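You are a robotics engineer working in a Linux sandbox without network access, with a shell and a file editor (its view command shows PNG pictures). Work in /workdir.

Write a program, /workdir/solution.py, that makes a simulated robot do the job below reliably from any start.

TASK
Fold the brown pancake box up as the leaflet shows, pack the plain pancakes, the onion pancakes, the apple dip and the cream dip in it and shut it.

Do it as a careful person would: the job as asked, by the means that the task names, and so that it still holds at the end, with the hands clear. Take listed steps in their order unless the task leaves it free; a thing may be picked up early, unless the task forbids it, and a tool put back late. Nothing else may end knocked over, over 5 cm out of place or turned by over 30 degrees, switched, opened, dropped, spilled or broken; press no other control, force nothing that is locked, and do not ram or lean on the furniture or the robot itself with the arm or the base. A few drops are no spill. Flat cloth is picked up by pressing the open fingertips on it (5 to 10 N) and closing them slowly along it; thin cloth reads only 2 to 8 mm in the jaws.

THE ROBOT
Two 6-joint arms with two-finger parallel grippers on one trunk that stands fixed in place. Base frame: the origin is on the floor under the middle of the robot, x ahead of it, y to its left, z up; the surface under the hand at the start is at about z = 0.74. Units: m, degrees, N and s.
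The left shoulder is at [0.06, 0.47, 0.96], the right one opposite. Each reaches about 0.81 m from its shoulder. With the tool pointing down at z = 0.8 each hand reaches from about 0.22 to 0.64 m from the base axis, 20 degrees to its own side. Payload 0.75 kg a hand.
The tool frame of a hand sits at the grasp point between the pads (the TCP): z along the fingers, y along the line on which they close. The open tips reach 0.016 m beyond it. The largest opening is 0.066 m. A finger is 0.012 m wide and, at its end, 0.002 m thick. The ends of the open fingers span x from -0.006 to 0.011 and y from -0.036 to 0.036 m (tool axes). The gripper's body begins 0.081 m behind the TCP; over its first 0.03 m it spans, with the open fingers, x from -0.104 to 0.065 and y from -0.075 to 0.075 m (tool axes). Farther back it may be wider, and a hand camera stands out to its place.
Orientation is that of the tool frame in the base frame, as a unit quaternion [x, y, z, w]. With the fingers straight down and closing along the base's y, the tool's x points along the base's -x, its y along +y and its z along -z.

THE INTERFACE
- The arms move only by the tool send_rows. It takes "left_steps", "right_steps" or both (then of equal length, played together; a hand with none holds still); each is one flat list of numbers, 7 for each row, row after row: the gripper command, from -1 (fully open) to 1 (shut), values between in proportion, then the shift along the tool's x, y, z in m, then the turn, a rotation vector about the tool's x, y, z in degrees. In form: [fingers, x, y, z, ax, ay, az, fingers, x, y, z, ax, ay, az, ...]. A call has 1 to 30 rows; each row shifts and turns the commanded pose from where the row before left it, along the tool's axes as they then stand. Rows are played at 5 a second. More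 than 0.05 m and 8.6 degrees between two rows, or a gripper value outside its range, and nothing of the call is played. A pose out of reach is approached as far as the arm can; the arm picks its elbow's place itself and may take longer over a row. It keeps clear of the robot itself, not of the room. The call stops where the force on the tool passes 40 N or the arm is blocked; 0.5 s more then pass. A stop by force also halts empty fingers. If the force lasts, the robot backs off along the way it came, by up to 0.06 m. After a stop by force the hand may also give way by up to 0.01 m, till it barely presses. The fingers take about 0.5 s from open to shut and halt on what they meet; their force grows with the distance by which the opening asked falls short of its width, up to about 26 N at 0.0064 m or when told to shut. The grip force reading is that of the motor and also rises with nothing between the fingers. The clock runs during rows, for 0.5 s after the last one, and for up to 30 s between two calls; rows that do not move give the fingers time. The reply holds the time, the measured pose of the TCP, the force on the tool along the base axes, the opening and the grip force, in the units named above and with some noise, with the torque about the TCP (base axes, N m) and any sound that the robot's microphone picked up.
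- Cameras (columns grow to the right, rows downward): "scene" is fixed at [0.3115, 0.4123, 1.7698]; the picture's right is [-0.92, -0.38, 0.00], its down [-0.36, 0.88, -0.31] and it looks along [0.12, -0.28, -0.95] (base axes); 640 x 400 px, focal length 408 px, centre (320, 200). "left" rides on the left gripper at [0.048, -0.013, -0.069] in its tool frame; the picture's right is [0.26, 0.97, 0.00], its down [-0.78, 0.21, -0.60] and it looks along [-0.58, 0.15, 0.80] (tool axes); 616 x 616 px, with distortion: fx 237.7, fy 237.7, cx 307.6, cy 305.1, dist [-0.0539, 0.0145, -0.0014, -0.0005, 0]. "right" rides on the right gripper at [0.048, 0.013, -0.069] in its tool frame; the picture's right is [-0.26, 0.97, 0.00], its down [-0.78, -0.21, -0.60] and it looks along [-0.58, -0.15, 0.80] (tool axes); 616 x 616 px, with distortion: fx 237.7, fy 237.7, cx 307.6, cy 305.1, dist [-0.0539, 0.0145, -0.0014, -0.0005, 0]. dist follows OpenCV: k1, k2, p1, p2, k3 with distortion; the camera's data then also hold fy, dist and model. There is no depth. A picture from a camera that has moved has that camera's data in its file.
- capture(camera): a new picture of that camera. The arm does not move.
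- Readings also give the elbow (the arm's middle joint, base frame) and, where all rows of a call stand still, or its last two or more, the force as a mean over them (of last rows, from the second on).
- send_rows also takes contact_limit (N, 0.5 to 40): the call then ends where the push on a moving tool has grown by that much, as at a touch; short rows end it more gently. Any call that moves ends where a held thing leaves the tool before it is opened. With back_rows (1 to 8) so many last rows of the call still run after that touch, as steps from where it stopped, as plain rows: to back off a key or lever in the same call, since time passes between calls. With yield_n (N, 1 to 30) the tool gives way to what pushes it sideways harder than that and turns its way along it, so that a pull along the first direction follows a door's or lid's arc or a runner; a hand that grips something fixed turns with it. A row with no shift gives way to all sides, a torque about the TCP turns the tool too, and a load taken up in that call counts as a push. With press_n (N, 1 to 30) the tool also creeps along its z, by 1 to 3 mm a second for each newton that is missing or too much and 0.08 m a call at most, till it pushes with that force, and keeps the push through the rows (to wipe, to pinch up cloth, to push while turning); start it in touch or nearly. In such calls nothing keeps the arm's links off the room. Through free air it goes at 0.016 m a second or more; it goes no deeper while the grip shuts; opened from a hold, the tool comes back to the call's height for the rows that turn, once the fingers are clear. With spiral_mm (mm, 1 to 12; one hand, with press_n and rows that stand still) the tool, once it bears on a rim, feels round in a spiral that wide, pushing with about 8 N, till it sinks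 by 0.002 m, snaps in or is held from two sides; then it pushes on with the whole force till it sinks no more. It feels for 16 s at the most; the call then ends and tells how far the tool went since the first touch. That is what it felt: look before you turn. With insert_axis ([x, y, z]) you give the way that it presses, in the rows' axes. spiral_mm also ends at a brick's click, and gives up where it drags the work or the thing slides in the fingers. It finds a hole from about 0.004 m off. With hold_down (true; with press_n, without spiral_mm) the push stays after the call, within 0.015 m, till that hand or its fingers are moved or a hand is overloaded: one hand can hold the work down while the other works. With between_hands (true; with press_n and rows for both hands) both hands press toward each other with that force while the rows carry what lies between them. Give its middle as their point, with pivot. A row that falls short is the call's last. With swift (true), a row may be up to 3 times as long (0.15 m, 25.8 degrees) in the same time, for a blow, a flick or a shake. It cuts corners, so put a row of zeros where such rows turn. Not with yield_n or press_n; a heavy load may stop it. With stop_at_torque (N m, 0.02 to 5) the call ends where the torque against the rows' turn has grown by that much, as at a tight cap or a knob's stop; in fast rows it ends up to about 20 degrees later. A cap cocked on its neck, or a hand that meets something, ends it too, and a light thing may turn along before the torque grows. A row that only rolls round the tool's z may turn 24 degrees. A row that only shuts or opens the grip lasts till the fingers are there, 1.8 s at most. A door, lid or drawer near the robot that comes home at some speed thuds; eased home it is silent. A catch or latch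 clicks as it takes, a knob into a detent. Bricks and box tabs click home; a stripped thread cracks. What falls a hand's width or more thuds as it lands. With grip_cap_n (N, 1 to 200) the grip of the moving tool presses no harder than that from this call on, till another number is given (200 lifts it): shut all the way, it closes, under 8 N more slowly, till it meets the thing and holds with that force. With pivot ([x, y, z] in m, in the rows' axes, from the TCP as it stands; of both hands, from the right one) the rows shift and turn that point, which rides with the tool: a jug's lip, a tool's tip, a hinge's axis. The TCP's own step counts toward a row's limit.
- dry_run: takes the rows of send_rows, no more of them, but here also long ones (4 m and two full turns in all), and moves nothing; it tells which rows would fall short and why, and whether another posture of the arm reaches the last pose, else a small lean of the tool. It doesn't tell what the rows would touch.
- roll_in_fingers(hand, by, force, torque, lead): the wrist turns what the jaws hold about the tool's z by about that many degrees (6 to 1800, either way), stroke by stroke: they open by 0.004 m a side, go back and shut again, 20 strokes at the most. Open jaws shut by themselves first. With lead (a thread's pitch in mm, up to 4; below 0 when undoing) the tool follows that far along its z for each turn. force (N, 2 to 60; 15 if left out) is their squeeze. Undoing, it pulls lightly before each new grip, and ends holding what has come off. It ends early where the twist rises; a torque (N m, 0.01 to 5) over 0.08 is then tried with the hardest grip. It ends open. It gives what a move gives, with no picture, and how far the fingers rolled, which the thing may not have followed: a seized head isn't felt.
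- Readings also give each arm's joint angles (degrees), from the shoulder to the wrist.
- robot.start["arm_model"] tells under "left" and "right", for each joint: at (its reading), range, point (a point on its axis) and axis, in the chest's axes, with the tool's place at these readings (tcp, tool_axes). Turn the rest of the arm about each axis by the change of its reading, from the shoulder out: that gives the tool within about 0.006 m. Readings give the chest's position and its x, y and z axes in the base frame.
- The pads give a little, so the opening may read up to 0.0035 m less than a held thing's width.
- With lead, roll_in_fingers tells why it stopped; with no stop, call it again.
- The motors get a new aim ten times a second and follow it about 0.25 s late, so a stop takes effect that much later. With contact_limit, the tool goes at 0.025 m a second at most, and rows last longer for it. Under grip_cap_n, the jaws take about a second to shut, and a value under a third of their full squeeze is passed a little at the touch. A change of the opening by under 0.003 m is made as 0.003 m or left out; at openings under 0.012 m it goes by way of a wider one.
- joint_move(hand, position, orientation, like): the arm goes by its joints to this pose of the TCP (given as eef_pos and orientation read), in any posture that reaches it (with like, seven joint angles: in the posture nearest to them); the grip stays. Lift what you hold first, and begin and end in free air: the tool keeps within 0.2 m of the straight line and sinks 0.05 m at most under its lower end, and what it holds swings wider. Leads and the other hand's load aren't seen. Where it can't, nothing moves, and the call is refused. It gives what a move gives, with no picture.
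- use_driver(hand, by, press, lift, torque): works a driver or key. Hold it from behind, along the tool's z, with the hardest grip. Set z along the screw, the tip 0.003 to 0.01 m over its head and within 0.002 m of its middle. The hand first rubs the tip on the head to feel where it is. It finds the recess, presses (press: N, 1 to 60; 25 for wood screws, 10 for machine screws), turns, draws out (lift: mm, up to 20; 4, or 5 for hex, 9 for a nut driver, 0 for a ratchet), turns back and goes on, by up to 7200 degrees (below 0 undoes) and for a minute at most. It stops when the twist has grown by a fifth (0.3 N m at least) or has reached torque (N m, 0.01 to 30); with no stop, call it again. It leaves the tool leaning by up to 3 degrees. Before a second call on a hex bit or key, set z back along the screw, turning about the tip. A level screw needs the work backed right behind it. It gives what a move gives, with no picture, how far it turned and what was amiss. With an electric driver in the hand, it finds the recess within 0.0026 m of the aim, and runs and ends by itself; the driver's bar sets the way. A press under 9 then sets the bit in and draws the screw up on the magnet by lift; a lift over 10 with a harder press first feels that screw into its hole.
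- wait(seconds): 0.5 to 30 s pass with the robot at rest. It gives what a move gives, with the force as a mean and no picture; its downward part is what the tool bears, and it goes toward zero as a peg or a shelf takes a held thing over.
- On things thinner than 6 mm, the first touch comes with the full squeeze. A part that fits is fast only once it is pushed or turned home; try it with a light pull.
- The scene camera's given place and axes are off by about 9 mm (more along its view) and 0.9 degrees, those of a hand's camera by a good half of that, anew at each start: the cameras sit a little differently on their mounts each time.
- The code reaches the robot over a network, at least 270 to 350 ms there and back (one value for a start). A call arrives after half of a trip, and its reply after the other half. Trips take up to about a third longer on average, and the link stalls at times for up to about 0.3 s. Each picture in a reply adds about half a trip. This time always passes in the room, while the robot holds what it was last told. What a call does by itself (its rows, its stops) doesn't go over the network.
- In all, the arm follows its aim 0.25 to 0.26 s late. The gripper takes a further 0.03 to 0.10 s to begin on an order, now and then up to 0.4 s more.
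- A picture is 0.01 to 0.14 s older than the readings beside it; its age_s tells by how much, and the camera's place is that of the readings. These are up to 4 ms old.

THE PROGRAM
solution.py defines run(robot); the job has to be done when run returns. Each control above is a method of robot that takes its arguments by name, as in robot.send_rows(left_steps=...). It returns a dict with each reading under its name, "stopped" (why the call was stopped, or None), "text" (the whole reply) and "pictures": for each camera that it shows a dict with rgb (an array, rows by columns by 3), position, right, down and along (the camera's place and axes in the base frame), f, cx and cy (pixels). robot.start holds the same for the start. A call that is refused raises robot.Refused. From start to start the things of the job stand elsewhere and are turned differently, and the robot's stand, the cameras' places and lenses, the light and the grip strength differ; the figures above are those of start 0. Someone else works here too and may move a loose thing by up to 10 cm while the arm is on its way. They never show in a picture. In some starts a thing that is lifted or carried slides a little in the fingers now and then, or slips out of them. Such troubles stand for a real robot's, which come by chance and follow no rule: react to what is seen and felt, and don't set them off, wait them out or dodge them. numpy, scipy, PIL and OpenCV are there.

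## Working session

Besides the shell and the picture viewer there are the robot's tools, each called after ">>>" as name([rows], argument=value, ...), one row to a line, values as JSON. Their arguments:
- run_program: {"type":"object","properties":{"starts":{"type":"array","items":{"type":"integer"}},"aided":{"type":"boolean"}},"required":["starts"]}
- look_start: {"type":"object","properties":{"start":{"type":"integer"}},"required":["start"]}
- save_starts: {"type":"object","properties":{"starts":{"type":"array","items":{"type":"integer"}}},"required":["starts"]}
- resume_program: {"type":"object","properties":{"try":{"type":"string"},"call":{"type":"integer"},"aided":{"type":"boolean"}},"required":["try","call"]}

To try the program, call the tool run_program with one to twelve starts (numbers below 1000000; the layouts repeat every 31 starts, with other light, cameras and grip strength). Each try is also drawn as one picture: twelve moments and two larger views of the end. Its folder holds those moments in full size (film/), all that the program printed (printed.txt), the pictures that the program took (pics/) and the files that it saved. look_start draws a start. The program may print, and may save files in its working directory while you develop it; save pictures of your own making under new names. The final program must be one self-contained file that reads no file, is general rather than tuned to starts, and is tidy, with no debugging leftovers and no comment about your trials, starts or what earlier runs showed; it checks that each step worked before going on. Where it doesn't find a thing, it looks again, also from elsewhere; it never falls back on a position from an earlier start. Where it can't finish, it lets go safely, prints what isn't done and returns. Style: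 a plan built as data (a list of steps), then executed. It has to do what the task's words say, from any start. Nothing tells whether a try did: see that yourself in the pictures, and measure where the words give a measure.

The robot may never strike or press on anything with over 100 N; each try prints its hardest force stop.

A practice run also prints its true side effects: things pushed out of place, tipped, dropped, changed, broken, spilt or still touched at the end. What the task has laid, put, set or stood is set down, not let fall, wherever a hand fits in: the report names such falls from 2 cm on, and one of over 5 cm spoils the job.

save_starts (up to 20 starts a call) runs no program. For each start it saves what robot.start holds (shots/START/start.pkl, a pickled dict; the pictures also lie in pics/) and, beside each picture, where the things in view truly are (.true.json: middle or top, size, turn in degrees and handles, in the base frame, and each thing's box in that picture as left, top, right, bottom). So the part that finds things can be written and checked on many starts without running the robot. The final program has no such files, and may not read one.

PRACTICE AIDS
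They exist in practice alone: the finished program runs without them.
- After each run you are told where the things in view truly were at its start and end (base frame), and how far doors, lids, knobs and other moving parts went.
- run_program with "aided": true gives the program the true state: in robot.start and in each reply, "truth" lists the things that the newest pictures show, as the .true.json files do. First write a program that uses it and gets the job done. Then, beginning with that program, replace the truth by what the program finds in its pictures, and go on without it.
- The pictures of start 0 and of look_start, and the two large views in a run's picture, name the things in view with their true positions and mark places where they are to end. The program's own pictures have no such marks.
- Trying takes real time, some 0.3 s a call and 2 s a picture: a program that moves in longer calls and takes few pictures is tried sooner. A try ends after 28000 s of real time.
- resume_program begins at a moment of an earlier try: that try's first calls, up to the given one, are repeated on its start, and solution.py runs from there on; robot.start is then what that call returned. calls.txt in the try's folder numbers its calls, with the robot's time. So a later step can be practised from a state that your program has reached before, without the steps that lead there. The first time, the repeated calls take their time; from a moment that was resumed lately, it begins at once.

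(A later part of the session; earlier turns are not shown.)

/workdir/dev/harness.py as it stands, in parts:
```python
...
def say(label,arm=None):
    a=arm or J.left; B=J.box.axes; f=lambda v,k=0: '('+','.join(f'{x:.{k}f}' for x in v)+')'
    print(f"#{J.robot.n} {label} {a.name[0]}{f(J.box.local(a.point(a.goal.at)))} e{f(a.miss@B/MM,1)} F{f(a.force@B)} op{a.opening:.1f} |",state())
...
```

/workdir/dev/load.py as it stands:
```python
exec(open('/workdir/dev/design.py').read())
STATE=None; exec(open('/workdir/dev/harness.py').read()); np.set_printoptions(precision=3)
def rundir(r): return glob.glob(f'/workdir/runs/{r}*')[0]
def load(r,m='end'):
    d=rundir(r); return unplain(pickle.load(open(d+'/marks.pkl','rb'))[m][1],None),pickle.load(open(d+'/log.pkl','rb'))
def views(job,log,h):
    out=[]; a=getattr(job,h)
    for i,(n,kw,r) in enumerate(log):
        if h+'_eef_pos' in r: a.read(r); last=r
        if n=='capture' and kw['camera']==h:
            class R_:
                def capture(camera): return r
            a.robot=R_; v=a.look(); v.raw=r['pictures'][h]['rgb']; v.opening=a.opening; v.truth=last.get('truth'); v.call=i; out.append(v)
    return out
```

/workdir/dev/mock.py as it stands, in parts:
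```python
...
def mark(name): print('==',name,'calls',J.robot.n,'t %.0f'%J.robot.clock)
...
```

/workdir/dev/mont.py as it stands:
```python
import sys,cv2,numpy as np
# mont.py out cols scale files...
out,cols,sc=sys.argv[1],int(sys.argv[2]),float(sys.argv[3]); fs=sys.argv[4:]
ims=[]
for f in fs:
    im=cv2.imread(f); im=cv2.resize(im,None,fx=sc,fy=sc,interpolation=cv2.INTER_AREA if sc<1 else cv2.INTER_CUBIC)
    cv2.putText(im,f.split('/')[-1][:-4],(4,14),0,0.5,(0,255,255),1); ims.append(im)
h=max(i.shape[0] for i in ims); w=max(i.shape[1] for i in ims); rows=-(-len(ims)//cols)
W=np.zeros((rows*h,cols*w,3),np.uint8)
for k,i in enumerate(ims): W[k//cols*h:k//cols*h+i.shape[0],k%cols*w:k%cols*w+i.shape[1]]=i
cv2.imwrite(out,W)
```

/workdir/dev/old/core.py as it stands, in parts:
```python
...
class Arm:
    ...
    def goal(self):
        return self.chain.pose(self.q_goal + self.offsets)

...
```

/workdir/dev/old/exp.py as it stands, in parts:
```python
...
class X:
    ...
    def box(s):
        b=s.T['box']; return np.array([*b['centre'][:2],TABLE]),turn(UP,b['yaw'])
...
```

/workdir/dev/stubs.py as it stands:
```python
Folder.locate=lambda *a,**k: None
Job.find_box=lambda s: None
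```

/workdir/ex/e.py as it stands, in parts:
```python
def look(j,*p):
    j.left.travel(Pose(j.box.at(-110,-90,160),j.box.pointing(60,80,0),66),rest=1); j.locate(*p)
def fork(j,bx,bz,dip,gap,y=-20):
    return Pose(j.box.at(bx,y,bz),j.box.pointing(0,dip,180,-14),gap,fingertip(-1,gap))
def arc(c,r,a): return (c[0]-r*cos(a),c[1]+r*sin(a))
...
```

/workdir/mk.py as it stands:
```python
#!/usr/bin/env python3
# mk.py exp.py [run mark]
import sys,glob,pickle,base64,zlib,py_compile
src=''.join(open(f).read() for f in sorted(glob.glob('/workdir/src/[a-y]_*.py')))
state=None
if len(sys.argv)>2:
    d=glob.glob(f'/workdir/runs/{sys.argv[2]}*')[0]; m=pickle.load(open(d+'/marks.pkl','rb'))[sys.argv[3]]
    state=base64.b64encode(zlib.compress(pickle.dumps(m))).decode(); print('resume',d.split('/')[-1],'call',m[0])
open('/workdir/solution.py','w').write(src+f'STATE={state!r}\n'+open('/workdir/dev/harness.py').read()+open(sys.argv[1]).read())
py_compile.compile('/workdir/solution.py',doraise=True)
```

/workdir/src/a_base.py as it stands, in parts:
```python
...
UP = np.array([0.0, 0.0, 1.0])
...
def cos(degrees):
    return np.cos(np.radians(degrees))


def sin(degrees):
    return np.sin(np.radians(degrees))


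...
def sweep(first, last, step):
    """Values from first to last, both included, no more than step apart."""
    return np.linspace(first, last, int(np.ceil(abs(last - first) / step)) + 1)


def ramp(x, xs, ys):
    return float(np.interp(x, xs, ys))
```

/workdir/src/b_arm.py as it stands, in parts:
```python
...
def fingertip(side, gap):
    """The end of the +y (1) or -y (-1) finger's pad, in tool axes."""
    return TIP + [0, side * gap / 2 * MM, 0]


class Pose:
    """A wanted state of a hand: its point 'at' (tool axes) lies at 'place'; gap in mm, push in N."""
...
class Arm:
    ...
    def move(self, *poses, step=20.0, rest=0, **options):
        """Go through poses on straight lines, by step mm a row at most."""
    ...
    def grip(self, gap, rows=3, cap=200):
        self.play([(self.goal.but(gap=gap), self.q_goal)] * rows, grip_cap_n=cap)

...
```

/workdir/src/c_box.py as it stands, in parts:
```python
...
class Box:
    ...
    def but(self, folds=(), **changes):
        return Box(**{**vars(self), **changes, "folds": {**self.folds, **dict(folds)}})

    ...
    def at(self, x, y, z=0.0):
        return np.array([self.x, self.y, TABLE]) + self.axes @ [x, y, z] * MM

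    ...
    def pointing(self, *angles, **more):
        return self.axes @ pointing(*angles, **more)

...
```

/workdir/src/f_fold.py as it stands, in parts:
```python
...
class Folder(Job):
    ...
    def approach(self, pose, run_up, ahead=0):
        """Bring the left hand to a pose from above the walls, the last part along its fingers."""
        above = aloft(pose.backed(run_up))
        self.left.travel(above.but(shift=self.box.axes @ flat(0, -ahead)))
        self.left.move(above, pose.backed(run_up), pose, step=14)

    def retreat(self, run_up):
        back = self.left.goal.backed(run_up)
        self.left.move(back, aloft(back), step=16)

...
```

```bash
cd /workdir && sed -i 's/dip,180,-14)/dip,180,10)/' ex/e.py && python3 dev/mock.py ex/e.py 032_start13 inner | tail -n +8; ./mk.py ex/e.py 032_start13 inner
```

```text
== swung calls 26 t 97
== ears calls 40 t 132
== raised calls 48 t 150
  ! l side:15  Q5 20
  ! l side:15  Q5 20
== rolled calls 58 t 162
  ! l side:18 left front ear:6(finger@1/4)
  ! l side:19 left front ear:3(finger@0/3)
== squeezed calls 61 t 165
== end calls 64 t 168
resume 032_start13 call 95
```

>>> resume_program(try="032_start13", call=95, aided=true)

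```text
start 13: the program ran to its end; ended at 452 s after 66 calls; force stops 0; side effects: cake box right inner is still touched; picture: runs/035_start13/film.png
truly, at the start (base frame, m): brown pancake box middle [0.341, 0.166, 0.741], turned -86.0 degrees; plain pancakes middle [0.478, -0.209, 0.757], turned 86.0 degrees; brown pancake box inside top [0.345, 0.166, 0.743], turned -86.0 degrees; onion pancakes middle [0.578, -0.133, 0.757], turned 86.0 degrees; apple dip middle [0.483, -0.127, 0.757], turned 86.0 degrees; cream dip middle [0.573, -0.215, 0.757], turned 86.0 degrees; brown pancake box right front ear middle [0.251, 0.028, 0.741], turned to -0.0 degrees (shut 90.0, open 0.0); brown pancake box front wall middle [0.241, 0.159, 0.741], turned to 0.0 degrees (shut 90.0, open 0.0); brown pancake box right outer wall middle [0.35, 0.031, 0.741], turned to 0.0 degrees (shut 90.0, open 0.0); brown pancake box right wall top middle [0.352, -0.004, 0.741], turned to 0.0 degrees (shut 90.0, open 0.0); small red tray middle [0.528, -0.171, 0.746], turned 86.0 degrees; brown pancake box right inner wall middle [0.355, -0.038, 0.741], turned to 0.0 degrees (shut 90.0, open 0.0); brown pancake box right back ear middle [0.449, 0.042, 0.741], turned to 0.0 degrees (shut 90.0, open 0.0); brown pancake box back wall middle [0.441, 0.172, 0.741], turned to -0.0 degrees (shut 90.0, open 0.0); brown pancake box left front ear middle [0.233, 0.29, 0.741], turned to -0.0 degrees (shut 90.0, open 0.0); brown pancake box left outer wall middle [0.332, 0.3, 0.741], turned to 0.0 degrees (shut 90.0, open 0.0)
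truly, at the end (base frame, m): brown pancake box middle [0.41, 0.284, 0.742], turned -86.0 degrees; plain pancakes middle [0.478, -0.209, 0.757], turned 86.0 degrees; brown pancake box inside top [0.414, 0.285, 0.743], turned -86.0 degrees; onion pancakes middle [0.578, -0.133, 0.757], turned 86.0 degrees; apple dip middle [0.483, -0.127, 0.757], turned 86.0 degrees; cream dip middle [0.573, -0.215, 0.757], turned 86.0 degrees; brown pancake box right inner wall middle [0.426, 0.081, 0.741], turned to 0.2 degrees (shut 90.0, open 0.0); brown pancake box right wall top middle [0.423, 0.115, 0.741], turned to -0.1 degrees (shut 90.0, open 0.0); brown pancake box left inner wall middle [0.401, 0.4, 0.812], turned to 72.7 degrees (shut 90.0, open 0.0); brown pancake box right outer wall middle [0.42, 0.15, 0.742], turned to -0.1 degrees (shut 90.0, open 0.0); brown pancake box left wall top middle [0.398, 0.427, 0.794], turned to 28.9 degrees (shut 90.0, open 0.0); brown pancake box left front ear middle [0.36, 0.385, 0.775], turned to 82.0 degrees (shut 90.0, open 0.0); brown pancake box right front ear middle [0.347, 0.148, 0.772], turned to -1.0 degrees (shut 90.0, open 0.0); brown pancake box left outer wall middle [0.4, 0.407, 0.766], turned to 51.6 degrees (shut 90.0, open 0.0); brown pancake box left lid wing middle [0.483, 0.406, 0.873], turned to 1.5 degrees (shut 90.0, open 0.0); brown pancake box right back ear middle [0.497, 0.16, 0.771], turned to -9.5 degrees (shut 90.0, open 0.0)
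truly, parts that move: brown pancake box right front ear turns from 90 (shut) to 0 (open) degrees: -0 at the start, -1.1 to -0 on the way, -1 at the end; brown pancake box front wall turns from 90 (shut) to 0 (open) degrees: 0 at the start, 0 to 87.3 on the way, 83.1 at the end; brown pancake box right outer wall turns from 90 (shut) to 0 (open) degrees: 0 at the start, -0.1 to 1.3 on the way, -0.1 at the end; brown pancake box right wall top turns from 90 (shut) to 0 (open) degrees: 0 at the start, -0.2 to 0 on the way, -0.1 at the end; brown pancake box right inner wall turns from 90 (shut) to 0 (open) degrees: 0 at the start, 0 to 0.2 on the way, 0.2 at the end; brown pancake box right back ear turns from 90 (shut) to 0 (open) degrees: 0 at the start, -22 to 0 on the way, -9.5 at the end; brown pancake box back wall turns from 90 (shut) to 0 (open) degrees: -0 at the start, -0 to 146.9 on the way, 85.2 at the end; brown pancake box left front ear turns from 90 (shut) to 0 (open) degrees: -0 at the start, -1.1 to 148.7 on the way, 82 at the end
bw=85 lfe=82
== ears #137 t=411 d(7,10,-0) fw=85 rbe=-10 bw=85 lfe=82
#140 under l(-230,-21,12) e(-5.9,-0.9,-1.2) F(-8,5,-8) op0.0 | d(7,10,-0) liw=21 rbe=-10 lfe=82 lbe=79
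#141 raise 15 l(-218,-20,31) e(-4.6,-0.0,-0.4) F(-6,6,-7) op0.0 | d(7,10,-0) liw=35 lwt=6 rbe=-10 lfe=82 lbe=79
#142 raise 30 l(-198,-20,53) e(-2.2,0.3,-1.7) F(-6,5,-6) op0.0 | d(7,10,-0) liw=46 lwt=11 low=6 lfe=82 rbe=-10 lbe=79
#143 raise 50 l(-174,-19,81) e(-3.2,1.0,-1.1) F(-6,6,-6) op29.4 | d(7,10,-0) tilt1 liw=51 lwt=13 low=21 lfe=82 lbe=79 rbe=-10
#144 raise 75 l(-131,-19,102) e(-0.8,1.3,-1.3) F(-5,7,-6) op54.7 | d(7,10,-0) liw=49 lwt=12 low=51 lfe=82 lbe=81
#145 raise 102 l(-81,-19,104) e(0.6,0.6,-0.6) F(-3,3,3) op61.0 | d(7,10,-0) liw=44 lwt=10 lfe=88 low=82 lbe=88
== raised #145 t=429 d(7,10,-0) liw=44 lwt=10 lfe=88 low=82 lbe=88
#146 roll (-68, 92, 42, 58) l(-67,-20,92) e(0.9,-0.3,0.2) F(-2,3,7) op58.5 | d(7,10,-0) lwt=11 liw=50 lfe=90 low=89 lbe=89 rbe=-10
#147 roll (-62, 72, 55, 54) l(-61,-21,73) e(0.6,-1.0,1.2) F(0,5,-4) op53.3 | d(7,10,-0) lwt=14 liw=75 lfe=90 low=90 lbe=90 fw=82
#149 roll (-62, 57, 68, 47) l(-61,-21,57) e(1.1,-0.5,0.3) F(-1,0,-5) op46.2 | d(7,10,-0) lwt=12 liw=99 lfe=90 low=90 lbe=90 fw=82
#150 roll (-66, 45, 78, 41) l(-65,-20,46) e(1.3,-0.3,0.6) F(-3,-5,6) op39.3 | d(7,10,-0) liw=116 lwt=11 lfe=90 low=90 lbe=90 fw=82
#152 roll (-72, 37, 85, 34) l(-70,-19,38) e(1.9,0.9,0.6) F(-2,-6,6) op33.3 | d(7,10,-0) liw=127 lwt=12 lfe=90 low=90 lbe=90 fw=82
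#153 roll (-80, 31, 90, 26) l(-78,-19,33) e(2.5,1.1,1.9) F(0,-3,8) op27.0 | d(7,10,-0) liw=125 lfe=90 lwt=25 low=90 lbe=90 fw=82
#155 roll (-88, 28, 90, 18) l(-85,-19,29) e(3.0,1.3,1.1) F(2,-1,11) op19.6 | d(7,10,-0) liw=124 lfe=90 low=90 lwt=38 lbe=90 fw=83
== rolled #155 t=443 d(7,10,-0) liw=124 lfe=90 low=90 lwt=38 lbe=90 fw=83
#156 closed l(-93,-19,26) e(1.9,1.1,0.8) F(0,-1,10) op11.6 | d(7,10,-0) liw=122 lfe=90 low=90 lwt=53 lbe=90 fw=83
#157 squeezed l(-94,-19,25) e(0.7,1.1,0.2) F(0,-0,9) op8.3 | d(7,10,-0) liw=121 lfe=90 low=90 lwt=58 lbe=90 fw=83
== squeezed #158 t=447 d(7,10,-0) liw=121 lfe=90 low=90 lwt=59 lbe=90 fw=83
#159 open l(-94,-20,24) e(1.5,0.2,-1.4) F(1,1,5) op30.5 | d(7,10,-0) lfe=90 liw=116 low=90 lwt=48 lbe=90 fw=83
#160 off l(-94,-33,113) e(1.0,-2.6,-2.2) F(1,1,-8) op30.2 | d(7,10,-0) liw=73 lwt=29 lfe=82 low=52 rbe=-10
#161 scene l(-94,-33,113) e(1.0,-2.6,-2.2) F(1,1,-8) op30.2 | d(7,10,-0) liw=73 lwt=29 lfe=82 low=52 rbe=-10
== end #161 t=451 d(7,10,-0) liw=73 lwt=29 lfe=82 low=52 rbe=-10
```

```bash
cd /workdir && head -24 runs/035_start13/printed.txt; ls runs/035_start13/pics; python3 dev/mont.py /tmp/m.png 3 0.8 $(ls runs/035_start13/pics/*_left.png | tail -6)
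```

```text
#98 behind l(-131,132,127) e(3.8,-0.1,-3.1) F(-6,15,-6) op0.0 | d(5,7,-0) lbe=3
#101 bent l(-78,27,32) e(-0.5,-0.1,-3.6) F(1,5,20) op0.0 | d(5,8,-0) lbe=-23 bw=147 rbe=-22
#103 eased l(-133,117,135) e(1.8,-1.3,-1.4) F(3,-11,3) op0.0 | d(5,3,1) rbe=-10 lbe=-3
locate [-5.22  0.93  0.64 -2.83] [0.26 0.3  0.11 0.61] 133 {'back wall': 83}
== back #107 t=318 d(6,8,0) rbe=-10 fw=85
#110 behind l(-139,102,11) e(2.4,-0.3,-2.3) F(-0,2,3) op0.0 | d(6,8,0) lbe=-3 liw=21 rbe=-10
#113 swung l(-60,38,19) e(1.2,-1.3,-2.5) F(-2,-7,4) op0.0 | d(6,8,0) lbe=144 bw=80 fw=85 rbe=-10
#114 eased l(-122,23,22) e(0.5,-2.8,-1.1) F(2,-6,4) op0.0 | d(6,8,0) lbe=79 liw=21
#117 behind l(-140,-102,15) e(1.1,-0.9,-0.7) F(-1,0,4) op0.0 | d(6,8,0) liw=21 rbe=-10 fw=85
#120 swung l(-61,-39,18) e(-0.1,-0.8,-1.6) F(-1,6,-3) op0.0 | d(6,10,-1) lfe=149 fw=82 lbe=79 rbe=-10
#121 eased l(-122,-27,18) e(0.3,-2.5,-1.7) F(-0,7,-8) op0.0 | d(6,10,-1) lfe=82 lbe=79 liw=21 rbe=-10
== swung #122 t=373 d(6,10,-1) lfe=82 rbe=-10 liw=21 lbe=79
#124 behind l(-133,121,133) e(2.2,-2.2,-0.9) F(-4,13,-6) op0.0 | d(6,10,-1) rbe=-10 lbe=79
#125 bent l(-134,71,143) e(1.3,-0.6,-2.3) F(-3,12,-6) op0.0 | d(6,10,-1) llw=2 rbe=-10 lbe=79 liw=21
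#127 eased l(-134,116,135) e(0.9,-2.1,-1.2) F(3,-11,4) op0.0 | d(6,10,-1) rbe=-10 lbe=79
locate [-0.09  0.75 -0.69 -0.99 -3.28 -0.22] [0.22 0.27 0.1  0.92 0.66 4.95] 166 {'front wall': 86, 'back wall': 83, 'left inner': 29}
#133 behind l(58,-98,60) e(3.5,-0.5,-0.0) F(1,0,5) op44.0 | d(7,10,-0) fw=81 rbe=-10 bw=85 lfe=82
#134 bent l(57,-69,49) e(2.0,-0.9,-2.0) F(1,0,1) op44.2 | d(7,10,-0) fw=87 rbe=-10 bw=85 lfe=82
#136 eased l(56,-86,59) e(1.2,1.2,-2.2) F(7,6,-6) op44.0 | d(7,10,-0) fw=85 rbe=-10 bw=85 lfe=82
== ears #137 t=411 d(7,10,-0) fw=85 rbe=-10 bw=85 lfe=82
#140 under l(-230,-21,12) e(-5.9,-0.9,-1.2) F(-8,5,-8) op0.0 | d(7,10,-0) liw=21 rbe=-10 lfe=82 lbe=79
#141 raise 15 l(-218,-20,31) e(-4.6,-0.0,-0.4) F(-6,6,-7) op0.0 | d(7,10,-0) liw=35 lwt=6 rbe=-10 lfe=82 lbe=79
#142 raise 30 l(-198,-20,53) e(-2.2,0.3,-1.7) F(-6,5,-6) op0.0 | d(7,10,-0) liw=46 lwt=11 low=6 lfe=82 rbe=-10 lbe=79
#143 raise 50 l(-174,-19,81) e(-3.2,1.0,-1.1) F(-6,6,-6) op29.4 | d(7,10,-0) tilt1 liw=51 lwt=13 low=21 lfe=82 lbe=79 rbe=-10
127_left.json
127_left.png
141_left.json
141_left.png
169_left.json
169_left.png
187_left.json
187_left.png
190_left.json
190_left.png
194_left.json
194_left.png
198_left.json
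198_left.png
201_scene.json
201_scene.png
```

View /tmp/m.png

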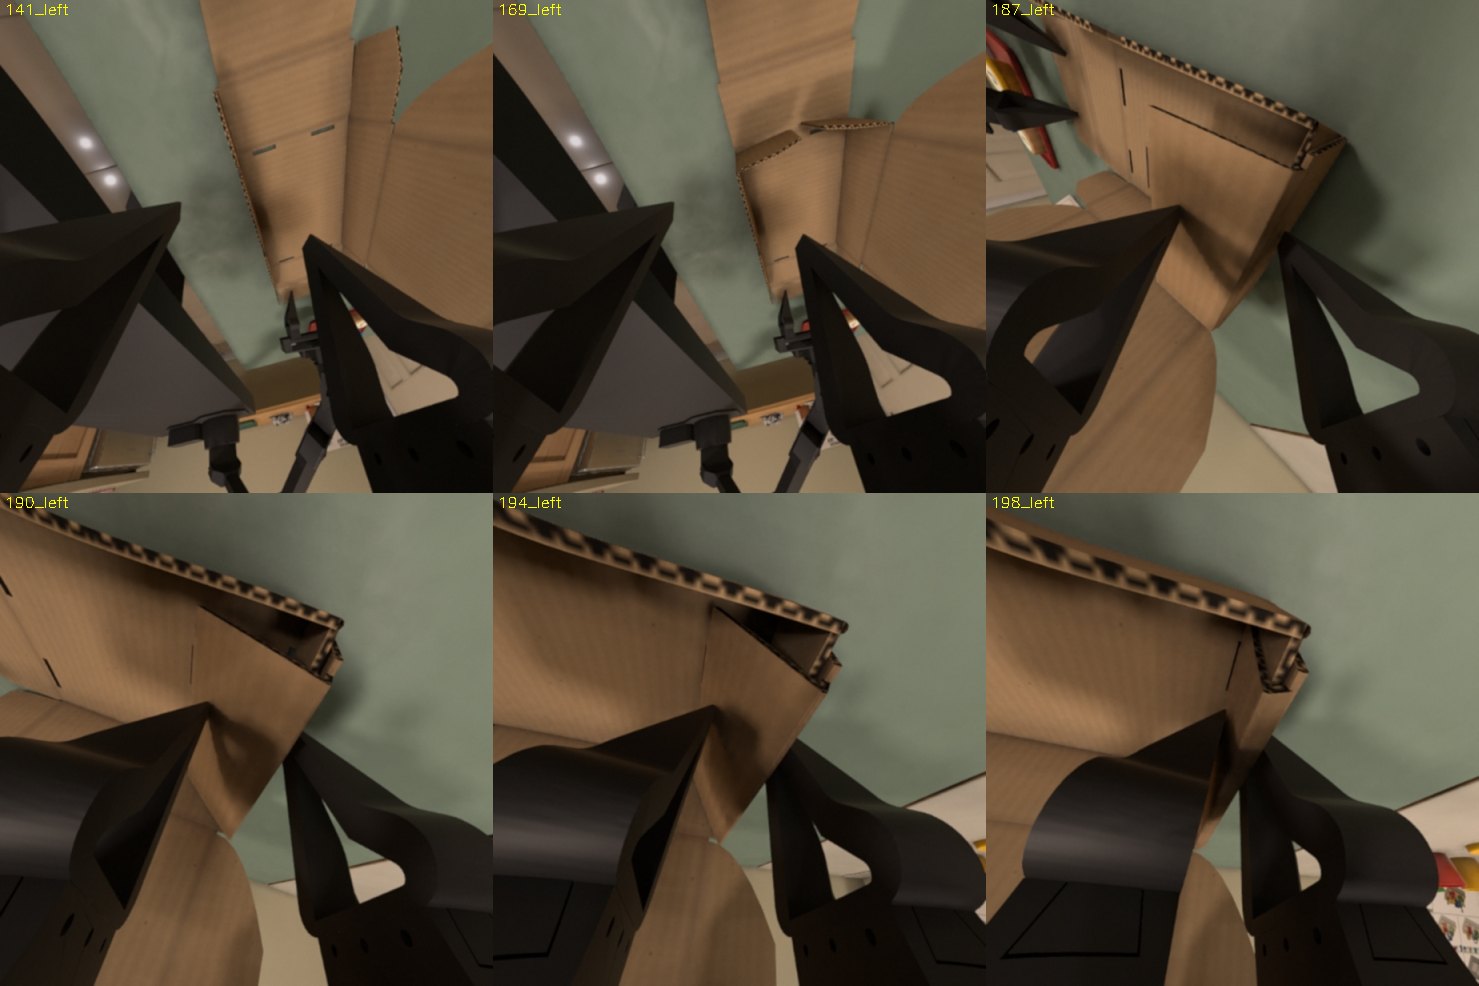

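```bash
cd /workdir
cat > ex/g.py <<'E'
def main(j):
    L=j.left
    for k in range(5):
        L.move(L.goal.but(shift=-UP*0.003),step=1.5,rest=1); say(f'down {k}')
    L.look()
    L.grip(16); say('open'); L.grip(30); say('open'); L.look(); j.retreat(60); say('off')
E
./mk.py ex/g.py 035_start13 squeezed
```

```text
resume 035_start13 call 158
```

>>> resume_program(try="035_start13", call=158, aided=true)

```text
start 13: the program ran to its end; ended at 462 s after 10 calls; force stops 0; side effects: cake box right inner is still touched; picture: runs/036_start13/film.png
truly, at the start (base frame, m): brown pancake box middle [0.341, 0.166, 0.741], turned -86.0 degrees; plain pancakes middle [0.478, -0.209, 0.757], turned 86.0 degrees; brown pancake box inside top [0.345, 0.166, 0.743], turned -86.0 degrees; onion pancakes middle [0.578, -0.133, 0.757], turned 86.0 degrees; apple dip middle [0.483, -0.127, 0.757], turned 86.0 degrees; cream dip middle [0.573, -0.215, 0.757], turned 86.0 degrees; brown pancake box right front ear middle [0.251, 0.028, 0.741], turned to -0.0 degrees (shut 90.0, open 0.0); brown pancake box front wall middle [0.241, 0.159, 0.741], turned to 0.0 degrees (shut 90.0, open 0.0); brown pancake box right outer wall middle [0.35, 0.031, 0.741], turned to 0.0 degrees (shut 90.0, open 0.0); brown pancake box right wall top middle [0.352, -0.004, 0.741], turned to 0.0 degrees (shut 90.0, open 0.0); small red tray middle [0.528, -0.171, 0.746], turned 86.0 degrees; brown pancake box right inner wall middle [0.355, -0.038, 0.741], turned to 0.0 degrees (shut 90.0, open 0.0); brown pancake box right back ear middle [0.449, 0.042, 0.741], turned to 0.0 degrees (shut 90.0, open 0.0); brown pancake box back wall middle [0.441, 0.172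, 0.741], turned to -0.0 degrees (shut 90.0, open 0.0); brown pancake box left front ear middle [0.233, 0.29, 0.741], turned to -0.0 degrees (shut 90.0, open 0.0); brown pancake box left outer wall middle [0.332, 0.3, 0.741], turned to 0.0 degrees (shut 90.0, open 0.0)
truly, at the end (base frame, m): brown pancake box middle [0.41, 0.284, 0.742], turned -86.0 degrees; plain pancakes middle [0.478, -0.209, 0.757], turned 86.0 degrees; brown pancake box inside top [0.414, 0.285, 0.743], turned -86.0 degrees; onion pancakes middle [0.578, -0.133, 0.757], turned 86.0 degrees; apple dip middle [0.483, -0.127, 0.757], turned 86.0 degrees; cream dip middle [0.573, -0.215, 0.757], turned 86.0 degrees; brown pancake box right inner wall middle [0.426, 0.081, 0.741], turned to 0.2 degrees (shut 90.0, open 0.0); brown pancake box right wall top middle [0.423, 0.115, 0.741], turned to -0.1 degrees (shut 90.0, open 0.0); brown pancake box left inner wall middle [0.401, 0.398, 0.809], turned to 72.7 degrees (shut 90.0, open 0.0); brown pancake box right outer wall middle [0.42, 0.15, 0.742], turned to -0.2 degrees (shut 90.0, open 0.0); brown pancake box left wall top middle [0.399, 0.426, 0.794], turned to 34.6 degrees (shut 90.0, open 0.0); brown pancake box left front ear middle [0.36, 0.385, 0.775], turned to 82.2 degrees (shut 90.0, open 0.0); brown pancake box right front ear middle [0.347, 0.148, 0.772], turned to -1.0 degrees (shut 90.0, open 0.0); brown pancake box left outer wall middle [0.4, 0.407, 0.766], turned to 51.6 degrees (shut 90.0, open 0.0); brown pancake box left lid wing middle [0.483, 0.406, 0.873], turned to 1.5 degrees (shut 90.0, open 0.0); brown pancake box right back ear middle [0.497, 0.16, 0.771], turned to -9.5 degrees (shut 90.0, open 0.0)
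truly, parts that move: brown pancake box right front ear turns from 90 (shut) to 0 (open) degrees: -0 at the start, -1.1 to -0 on the way, -1 at the end; brown pancake box front wall turns from 90 (shut) to 0 (open) degrees: 0 at the start, 0 to 87.3 on the way, 83.4 at the end; brown pancake box right outer wall turns from 90 (shut) to 0 (open) degrees: 0 at the start, -0.2 to 1.3 on the way, -0.2 at the end; brown pancake box right wall top turns from 90 (shut) to 0 (open) degrees: 0 at the start, -0.2 to 0 on the way, -0.1 at the end; brown pancake box right inner wall turns from 90 (shut) to 0 (open) degrees: 0 at the start, 0 to 0.2 on the way, 0.2 at the end; brown pancake box right back ear turns from 90 (shut) to 0 (open) degrees: 0 at the start, -22 to 0 on the way, -9.5 at the end; brown pancake box back wall turns from 90 (shut) to 0 (open) degrees: -0 at the start, -0 to 146.9 on the way, 85.2 at the end; brown pancake box left front ear turns from 90 (shut) to 0 (open) degrees: -0 at the start, -1.1 to 148.7 on the way, 82.2 at the end
#159 down 0 l(-94,-19,25) e(0.9,1.2,2.9) F(0,-1,17) op8.3 | d(7,10,-0) lfe=90 liw=120 low=90 lwt=59 lbe=90 fw=83
#160 down 1 l(-94,-18,24) e(0.9,1.5,5.3) F(-1,-7,28) op8.3 | d(7,10,-0) liw=120 lfe=90 low=90 lwt=60 lbe=90 fw=83
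#161 down 2 l(-94,-18,23) e(0.6,1.7,7.5) F(-4,-11,30) op8.3 | d(7,10,-0) liw=119 lfe=90 low=90 lwt=61 lbe=90 fw=83
#162 down 3 l(-94,-17,20) e(0.8,3.0,6.8) F(-4,-11,30) op8.4 | d(7,10,-0) liw=118 low=90 lfe=90 lwt=61 lbe=90 fw=83
#163 down 4 l(-94,-17,18) e(1.0,3.5,7.8) F(-4,-12,30) op8.3 | d(7,10,-0) liw=118 low=90 lfe=90 lwt=61 lbe=90 fw=83
#165 open l(-94,-17,18) e(1.3,3.2,8.2) F(0,-3,1) op16.7 | d(7,10,-0) low=90 liw=118 lfe=90 lwt=56 lbe=90 fw=83
#166 open l(-94,-17,18) e(1.4,3.2,8.2) F(1,-1,0) op29.8 | d(7,10,-0) low=90 liw=114 lfe=90 lwt=53 lbe=90 fw=83
#168 off l(-93,-33,114) e(2.5,-2.3,-0.9) F(-0,1,-7) op29.5 | d(7,10,-0) liw=73 lwt=35 lfe=82 low=52 rbe=-10
== end #168 t=462 d(7,10,-0) liw=73 lwt=35 lfe=82 low=52 rbe=-10
```

```bash
cd /workdir && ls runs/036_start13/pics; python3 - <<'E'
import cv2,glob,numpy as np
fs=sorted(glob.glob('runs/036_start13/pics/*_left.png'))[-2:]
ims=[cv2.resize(cv2.imread(f)[120:340,230:450],None,fx=3.5,fy=3.5,interpolation=cv2.INTER_CUBIC) for f in fs]
im=np.hstack(ims).astype(float); im=(255*(im/255)**0.6).astype(np.uint8)
cv2.imwrite('/tmp/m.png',im)
E
python3 - <<'E'
import pickle
L=pickle.load(open('/workdir/runs/036_start13/log.pkl','rb'))
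print(L[5][2]['text'][:1500])
for t in L[5][2]['truth']:
    if 'left' in t['name']: print(t)
E
```

```text
200_left.json
200_left.png
206_left.json
206_left.png
209_left.json
209_left.png
clock: 454.3
left_eef_pos: [0.3837, 0.382, 0.7772]
left_orientation: [-0.032, 0.993, -0.015, 0.112]
left_force: [-12.1, 2.8, 30.0]
left_moment: [0.18, 0.5, 0.11]
left_opening: 0.0083
left_grasp_force: 19.9
left_joint angles: [16.5, 16.2, 0.0, 133.7, -7.7, 17.5, 27.2]
left_elbow: [0.1949, 0.43, 1.232]
right_eef_pos: [0.413, 0.0755, 0.7567]
right_orientation: [0.706, 0.652, 0.217, -0.169]
right_force: [0.1, 1.6, 17.9]
right_moment: [0.12, 0.02, -0.06]
right_opening: 0.0601
right_grasp_force: 0.6
right_joint angles: [52.7, 59.0, 0.0, 58.3, 24.6, 36.5, 130.7]
right_elbow: [0.234, -0.2409, 1.0641]
left joints allow a turn about the tool's z of: [200.0, -150.0]
chest position: [-0.0007, -0.0002, 0.9601]
chest axes: [[1.0, 0.0, 0.0007], [0.0, 1.0, 0.0003], [-0.0007, -0.0003, 1.0]]
{'name': 'brown pancake box left inner wall', 'centre': [0.403, 0.381, 0.777], 'handles': [[0.403, 0.381, 0.753]], 'moves': 'turns', 'axis': [1.0, 0.08, 0.0], 'pivot': [0.403, 0.381, 0.808], 'now': 118.3, 'shut_open': [90.0, 0.0]}
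{'name': 'brown pancake box left outer wall', 'centre': [0.402, 0.387, 0.773], 'moves': 'turns', 'axis': [1.0, 0.08, 0.0], 'pivot': [0.402, 0.387, 0.741], 'now': 90.4, 'shut_open': [90.0, 0.0]}
{'name': 'brown pancake box left front ear', 'centre': [0.361, 0.381, 0.775], 'handles': [[0.387, 0.383, 0.774]], 'moves': 'turns', 'axis': [0.12, 0.01, -0.99], 'pivot': [0.33, 0.378, 0.774], 'now': 90.0, 'shut_open': [90.0, 0.0]}
{'name': 'brown pancake box left wall top', 'centre': [0.403, 0.384, 0.806], 'moves': 'turns', 'axis': [1.0, 0.08, 0.0], 'pivot': [0.402, 0.387, 0.804], 'now': 61.4, 'shut_open': [90.0, 0.0]}
{'name': 'brown pancake box left back ear', 'centre': [0.444, 0.387, 0.775], 'handles': [[0.418, 0.385, 0.774]], 'moves': 'turns', 'axis': [0.11, 0.01, 0.99], 'pivot': [0.475, 0.389, 0.774], 'now': 90.0, 'shut_open': [90.0, 0.0]}
```

View /tmp/m.png

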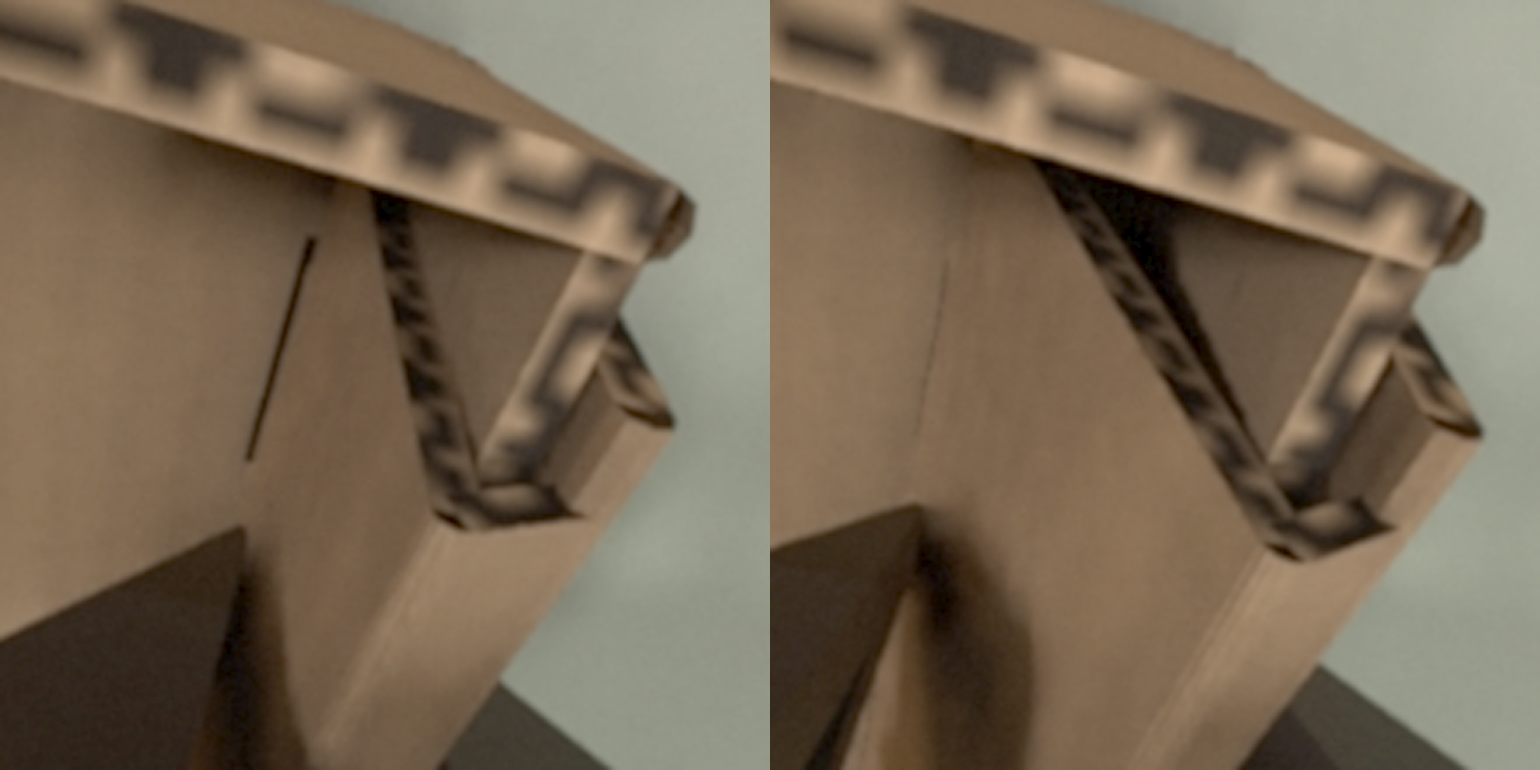

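```bash
cd /workdir && cat > ex/g.py <<'E'
def fork(j,bx,bz,dip,gap,y=-20):
    return Pose(j.box.at(bx,y,bz),j.box.pointing(0,dip,180,10),gap,fingertip(-1,gap))
def main(j):
    L=j.left
    for bx,bz,dip in [(-76,98,36),(-88,84,30),(-83,76,38),(-80,69,50),(-80,61,62),(-83,53,75),(-86.5,49,83),(-90.5,46,88),(-95,44,90)]:
        L.move(fork(j,bx-0.5,bz,dip,(bx+105.5)/sin(dip)),step=3,rest=1); say(f'roll {bx} {bz}')
        if bz in (69,53): L.look()
    L.grip(0); say('squeezed'); L.look(); mark('squeezed')
    L.move(L.goal.but(shift=-UP*0.005),step=1.5,rest=1); say(f'down')
    L.grip(30); say('open'); j.retreat(60); say('off')
E
./mk.py ex/g.py 035_start13 raised; python3 dev/mock.py ex/g.py 035_start13 raised
```

```text
resume 035_start13 call 145
== squeezed calls 13 t 15
== end calls 16 t 21
```

>>> resume_program(try="035_start13", call=145, aided=true)

```text
start 13: the program ran to its end; ended at 452 s after 16 calls; force stops 0; side effects: cake box right inner is still touched; picture: runs/037_start13/film.png
truly, at the start (base frame, m): brown pancake box middle [0.341, 0.166, 0.741], turned -86.0 degrees; plain pancakes middle [0.478, -0.209, 0.757], turned 86.0 degrees; brown pancake box inside top [0.345, 0.166, 0.743], turned -86.0 degrees; onion pancakes middle [0.578, -0.133, 0.757], turned 86.0 degrees; apple dip middle [0.483, -0.127, 0.757], turned 86.0 degrees; cream dip middle [0.573, -0.215, 0.757], turned 86.0 degrees; brown pancake box right front ear middle [0.251, 0.028, 0.741], turned to -0.0 degrees (shut 90.0, open 0.0); brown pancake box front wall middle [0.241, 0.159, 0.741], turned to 0.0 degrees (shut 90.0, open 0.0); brown pancake box right outer wall middle [0.35, 0.031, 0.741], turned to 0.0 degrees (shut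 90.0, open 0.0); brown pancake box right wall top middle [0.352, -0.004, 0.741], turned to 0.0 degrees (shut 90.0, open 0.0); small red tray middle [0.528, -0.171, 0.746], turned 86.0 degrees; brown pancake box right inner wall middle [0.355, -0.038, 0.741], turned to 0.0 degrees (shut 90.0, open 0.0); brown pancake box right back ear middle [0.449, 0.042, 0.741], turned to 0.0 degrees (shut 90.0, open 0.0); brown pancake box back wall middle [0.441, 0.172, 0.741], turned to -0.0 degrees (shut 90.0, open 0.0); brown pancake box left front ear middle [0.233, 0.29, 0.741], turned to -0.0 degrees (shut 90.0, open 0.0); brown pancake box left outer wall middle [0.332, 0.3, 0.741], turned to 0.0 degrees (shut 90.0, open 0.0)
truly, at the end (base frame, m): brown pancake box middle [0.41, 0.284, 0.742], turned -86.0 degrees; plain pancakes middle [0.478, -0.209, 0.757], turned 86.0 degrees; brown pancake box inside top [0.414, 0.284, 0.743], turned -86.0 degrees; onion pancakes middle [0.578, -0.133, 0.757], turned 86.0 degrees; apple dip middle [0.483, -0.127, 0.757], turned 86.0 degrees; cream dip middle [0.573, -0.215, 0.757], turned 86.0 degrees; brown pancake box right inner wall middle [0.426, 0.081, 0.741], turned to 0.2 degrees (shut 90.0, open 0.0); brown pancake box right wall top middle [0.423, 0.115, 0.741], turned to -0.2 degrees (shut 90.0, open 0.0); brown pancake box left inner wall middle [0.4, 0.403, 0.815], turned to 73.7 degrees (shut 90.0, open 0.0); brown pancake box right outer wall middle [0.42, 0.15, 0.742], turned to 0.0 degrees (shut 90.0, open 0.0); brown pancake box left wall top middle [0.398, 0.428, 0.794], turned to 20.5 degrees (shut 90.0, open 0.0); brown pancake box left front ear middle [0.359, 0.385, 0.775], turned to 81.9 degrees (shut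 90.0, open 0.0); brown pancake box right front ear middle [0.347, 0.148, 0.771], turned to -1.0 degrees (shut 90.0, open 0.0); brown pancake box left outer wall middle [0.4, 0.407, 0.766], turned to 51.3 degrees (shut 90.0, open 0.0); brown pancake box left lid wing middle [0.485, 0.406, 0.873], turned to 1.5 degrees (shut 90.0, open 0.0); brown pancake box right back ear middle [0.498, 0.16, 0.771], turned to -9.5 degrees (shut 90.0, open 0.0)
truly, parts that move: brown pancake box right front ear turns from 90 (shut) to 0 (open) degrees: -0 at the start, -1.1 to -0 on the way, -1 at the end; brown pancake box front wall turns from 90 (shut) to 0 (open) degrees: 0 at the start, 0 to 87.3 on the way, 82.6 at the end; brown pancake box right outer wall turns from 90 (shut) to 0 (open) degrees: 0 at the start, 0 to 1.3 on the way, 0 at the end; brown pancake box right wall top turns from 90 (shut) to 0 (open) degrees: 0 at the start, -0.2 to 0 on the way, -0.2 at the end; brown pancake box right inner wall turns from 90 (shut) to 0 (open) degrees: 0 at the start, 0 to 0.2 on the way, 0.2 at the end; brown pancake box right back ear turns from 90 (shut) to 0 (open) degrees: 0 at the start, -22 to 0 on the way, -9.5 at the end; brown pancake box back wall turns from 90 (shut) to 0 (open) degrees: -0 at the start, -0 to 146.9 on the way, 85.2 at the end; brown pancake box left front ear turns from 90 (shut) to 0 (open) degrees: -0 at the start, -1.1 to 148.7 on the way, 81.9 at the end
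#146 roll -76 98 l(-76,-21,97) e(0.5,-0.7,-0.7) F(0,-5,5) op50.7 | d(7,10,-0) lwt=8 liw=40 lfe=90 low=89 lbe=90
#147 roll -88 84 l(-87,-20,84) e(1.2,-0.1,0.4) F(1,-6,8) op36.0 | d(7,10,-0) lwt=8 liw=41 lfe=90 low=90 lbe=90 rbe=-10
#148 roll -83 76 l(-83,-20,79) e(0.2,0.1,3.1) F(-1,3,-2) op36.1 | d(7,10,-0) lwt=14 liw=54 lfe=90 low=90 lbe=90 rbe=-10
#149 roll -80 69 l(-80,-20,70) e(0.4,0.3,1.0) F(-2,5,-2) op33.6 | d(7,10,-0) lwt=15 liw=78 lfe=95 low=91 lbe=94 rbe=-10
#151 roll -80 61 l(-79,-20,63) e(1.2,0.0,1.7) F(-0,-0,-2) op28.6 | d(7,10,-0) lwt=15 liw=99 lfe=90 low=90 lbe=90 fw=82
#152 roll -83 53 l(-81,-20,54) e(2.2,0.1,1.4) F(-0,2,-2) op22.5 | d(7,10,-0) lwt=12 liw=122 lfe=90 low=90 lbe=90 fw=82
#154 roll -86.5 49 l(-84,-19,50) e(2.9,0.7,1.3) F(-2,-7,12) op20.2 | d(7,10,-0) lwt=16 liw=126 lfe=90 low=90 lbe=90 fw=82
#155 roll -90.5 46 l(-87,-19,48) e(4.1,0.9,2.1) F(-3,-9,13) op18.1 | d(7,10,-0) lwt=23 liw=126 lfe=90 low=90 lbe=90 fw=82
#156 roll -95 44 l(-90,-19,47) e(5.3,1.1,2.7) F(-4,-10,16) op16.0 | d(7,10,-0) lwt=29 liw=126 lfe=90 low=90 lbe=90 fw=82
#157 squeezed l(-91,-19,46) e(4.6,1.2,1.5) F(-2,-7,12) op14.7 | d(7,10,-0) lwt=34 liw=125 lfe=90 low=90 lbe=90 fw=82
== squeezed #158 t=446 d(7,10,-0) lwt=35 liw=125 lfe=90 low=90 lbe=90 fw=82
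#159 down l(-92,-18,44) e(3.4,1.6,4.5) F(-2,-6,22) op12.0 | d(7,10,-0) lwt=45 liw=123 lfe=90 low=90 lbe=90 fw=83
#160 open l(-92,-19,39) e(3.6,1.1,0.4) F(0,-1,6) op29.8 | d(7,10,-0) lwt=36 liw=118 lfe=90 low=90 lbe=90 fw=83
#161 off l(-96,-32,112) e(-0.5,-2.0,-2.8) F(1,1,-8) op29.5 | d(7,10,-0) liw=74 lwt=20 lfe=82 low=51 rbe=-10
== end #161 t=452 d(7,10,-0) liw=74 lwt=20 lfe=82 low=51 rbe=-10
```

```bash
cd /workdir
cat > ex/g.py <<'E'
def fork(j,bx,bz,dip,gap,y=-20,lean=10):
    return Pose(j.box.at(bx,y,bz),j.box.pointing(0,dip,180,lean),gap,fingertip(-1,gap))
def arc(c,r,a): return (c[0]-r*cos(a),c[1]+r*sin(a))
def main(j):
    L=j.left; O=(-103.3,1.5)
    j.approach(fork(j,-245,10,42,0),30)
    L.move(fork(j,-224,13,42,0),step=6)
    L.move(*[fork(j,*arc(O,ramp(a,[6,15,30],[121,114,106]),a),ramp(a,[50,102],[42,22]),0) for a in sweep(6,102,4)]); say('raised')
    for bx,bz,dip in [(-69,93,18),(-64,83,16),(-63,77,16)]:
        L.move(fork(j,bx,bz,dip,0),step=4,rest=1); say(f'over {bx} {bz}')
    mark('over')
    for bx,bz,f in [(-62,75,8),(-61,74,14),(-60,73,20),(-58,72,24),(-56,71,24)]:
        L.move(fork(j,bx,bz,16,0).but(push=-UP*f),step=3,rest=1); say(f'iron {bx} {bz} {f}')
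    L.look()
    L.move(fork(j,-59,76,16,0),fork(j,-75,90,16,0),fork(j,-120,100,20,0),step=5); say('off')
    L.move(fork(j,-150,115,28,66),step=10); say('open'); mark('ironed')
    for ax,az,dip,gap in [(-145,38,30,66),(-125,42,35,66),(-112,45,45,62),(-105.5,45,55,55),(-105.5,40,68,47),(-105.5,36,78,41),(-105.5,33,85,34),(-105.5,30,90,26),(-105.5,28,90,18),(-105.5,26,90,10)]:
        L.move(fork(j,ax+gap*sin(dip),az+gap*cos(dip),dip,gap),step=5,rest=1); say(f'roll {ax} {az} {gap}')
    L.grip(0); say('squeezed'); L.look(); mark('squeezed')
    L.grip(30); say('open'); j.retreat(60); say('off')
E
./mk.py ex/g.py 035_start13 ears; python3 dev/mock.py ex/g.py 035_start13 ears
```

```text
resume 035_start13 call 137
== over calls 7 t 19
  ! l  left front ear:7(finger@1/3)
  ! l  left front ear:6(finger@1/3)
  ! l  left front ear:4(finger@1/3)
  ! l  left front ear:3(finger@0/2)
  ! l  left front ear:2(finger@0/2)
  ! l  left front ear:3(finger@0/20)
== ironed calls 15 t 33
  ! l   Q5 19
  ! l   Q5 19
  ! l  left front ear:7(finger@0/2)
  ! l  left front ear:4(finger@0/3)
== squeezed calls 27 t 51
== end calls 29 t 54
```

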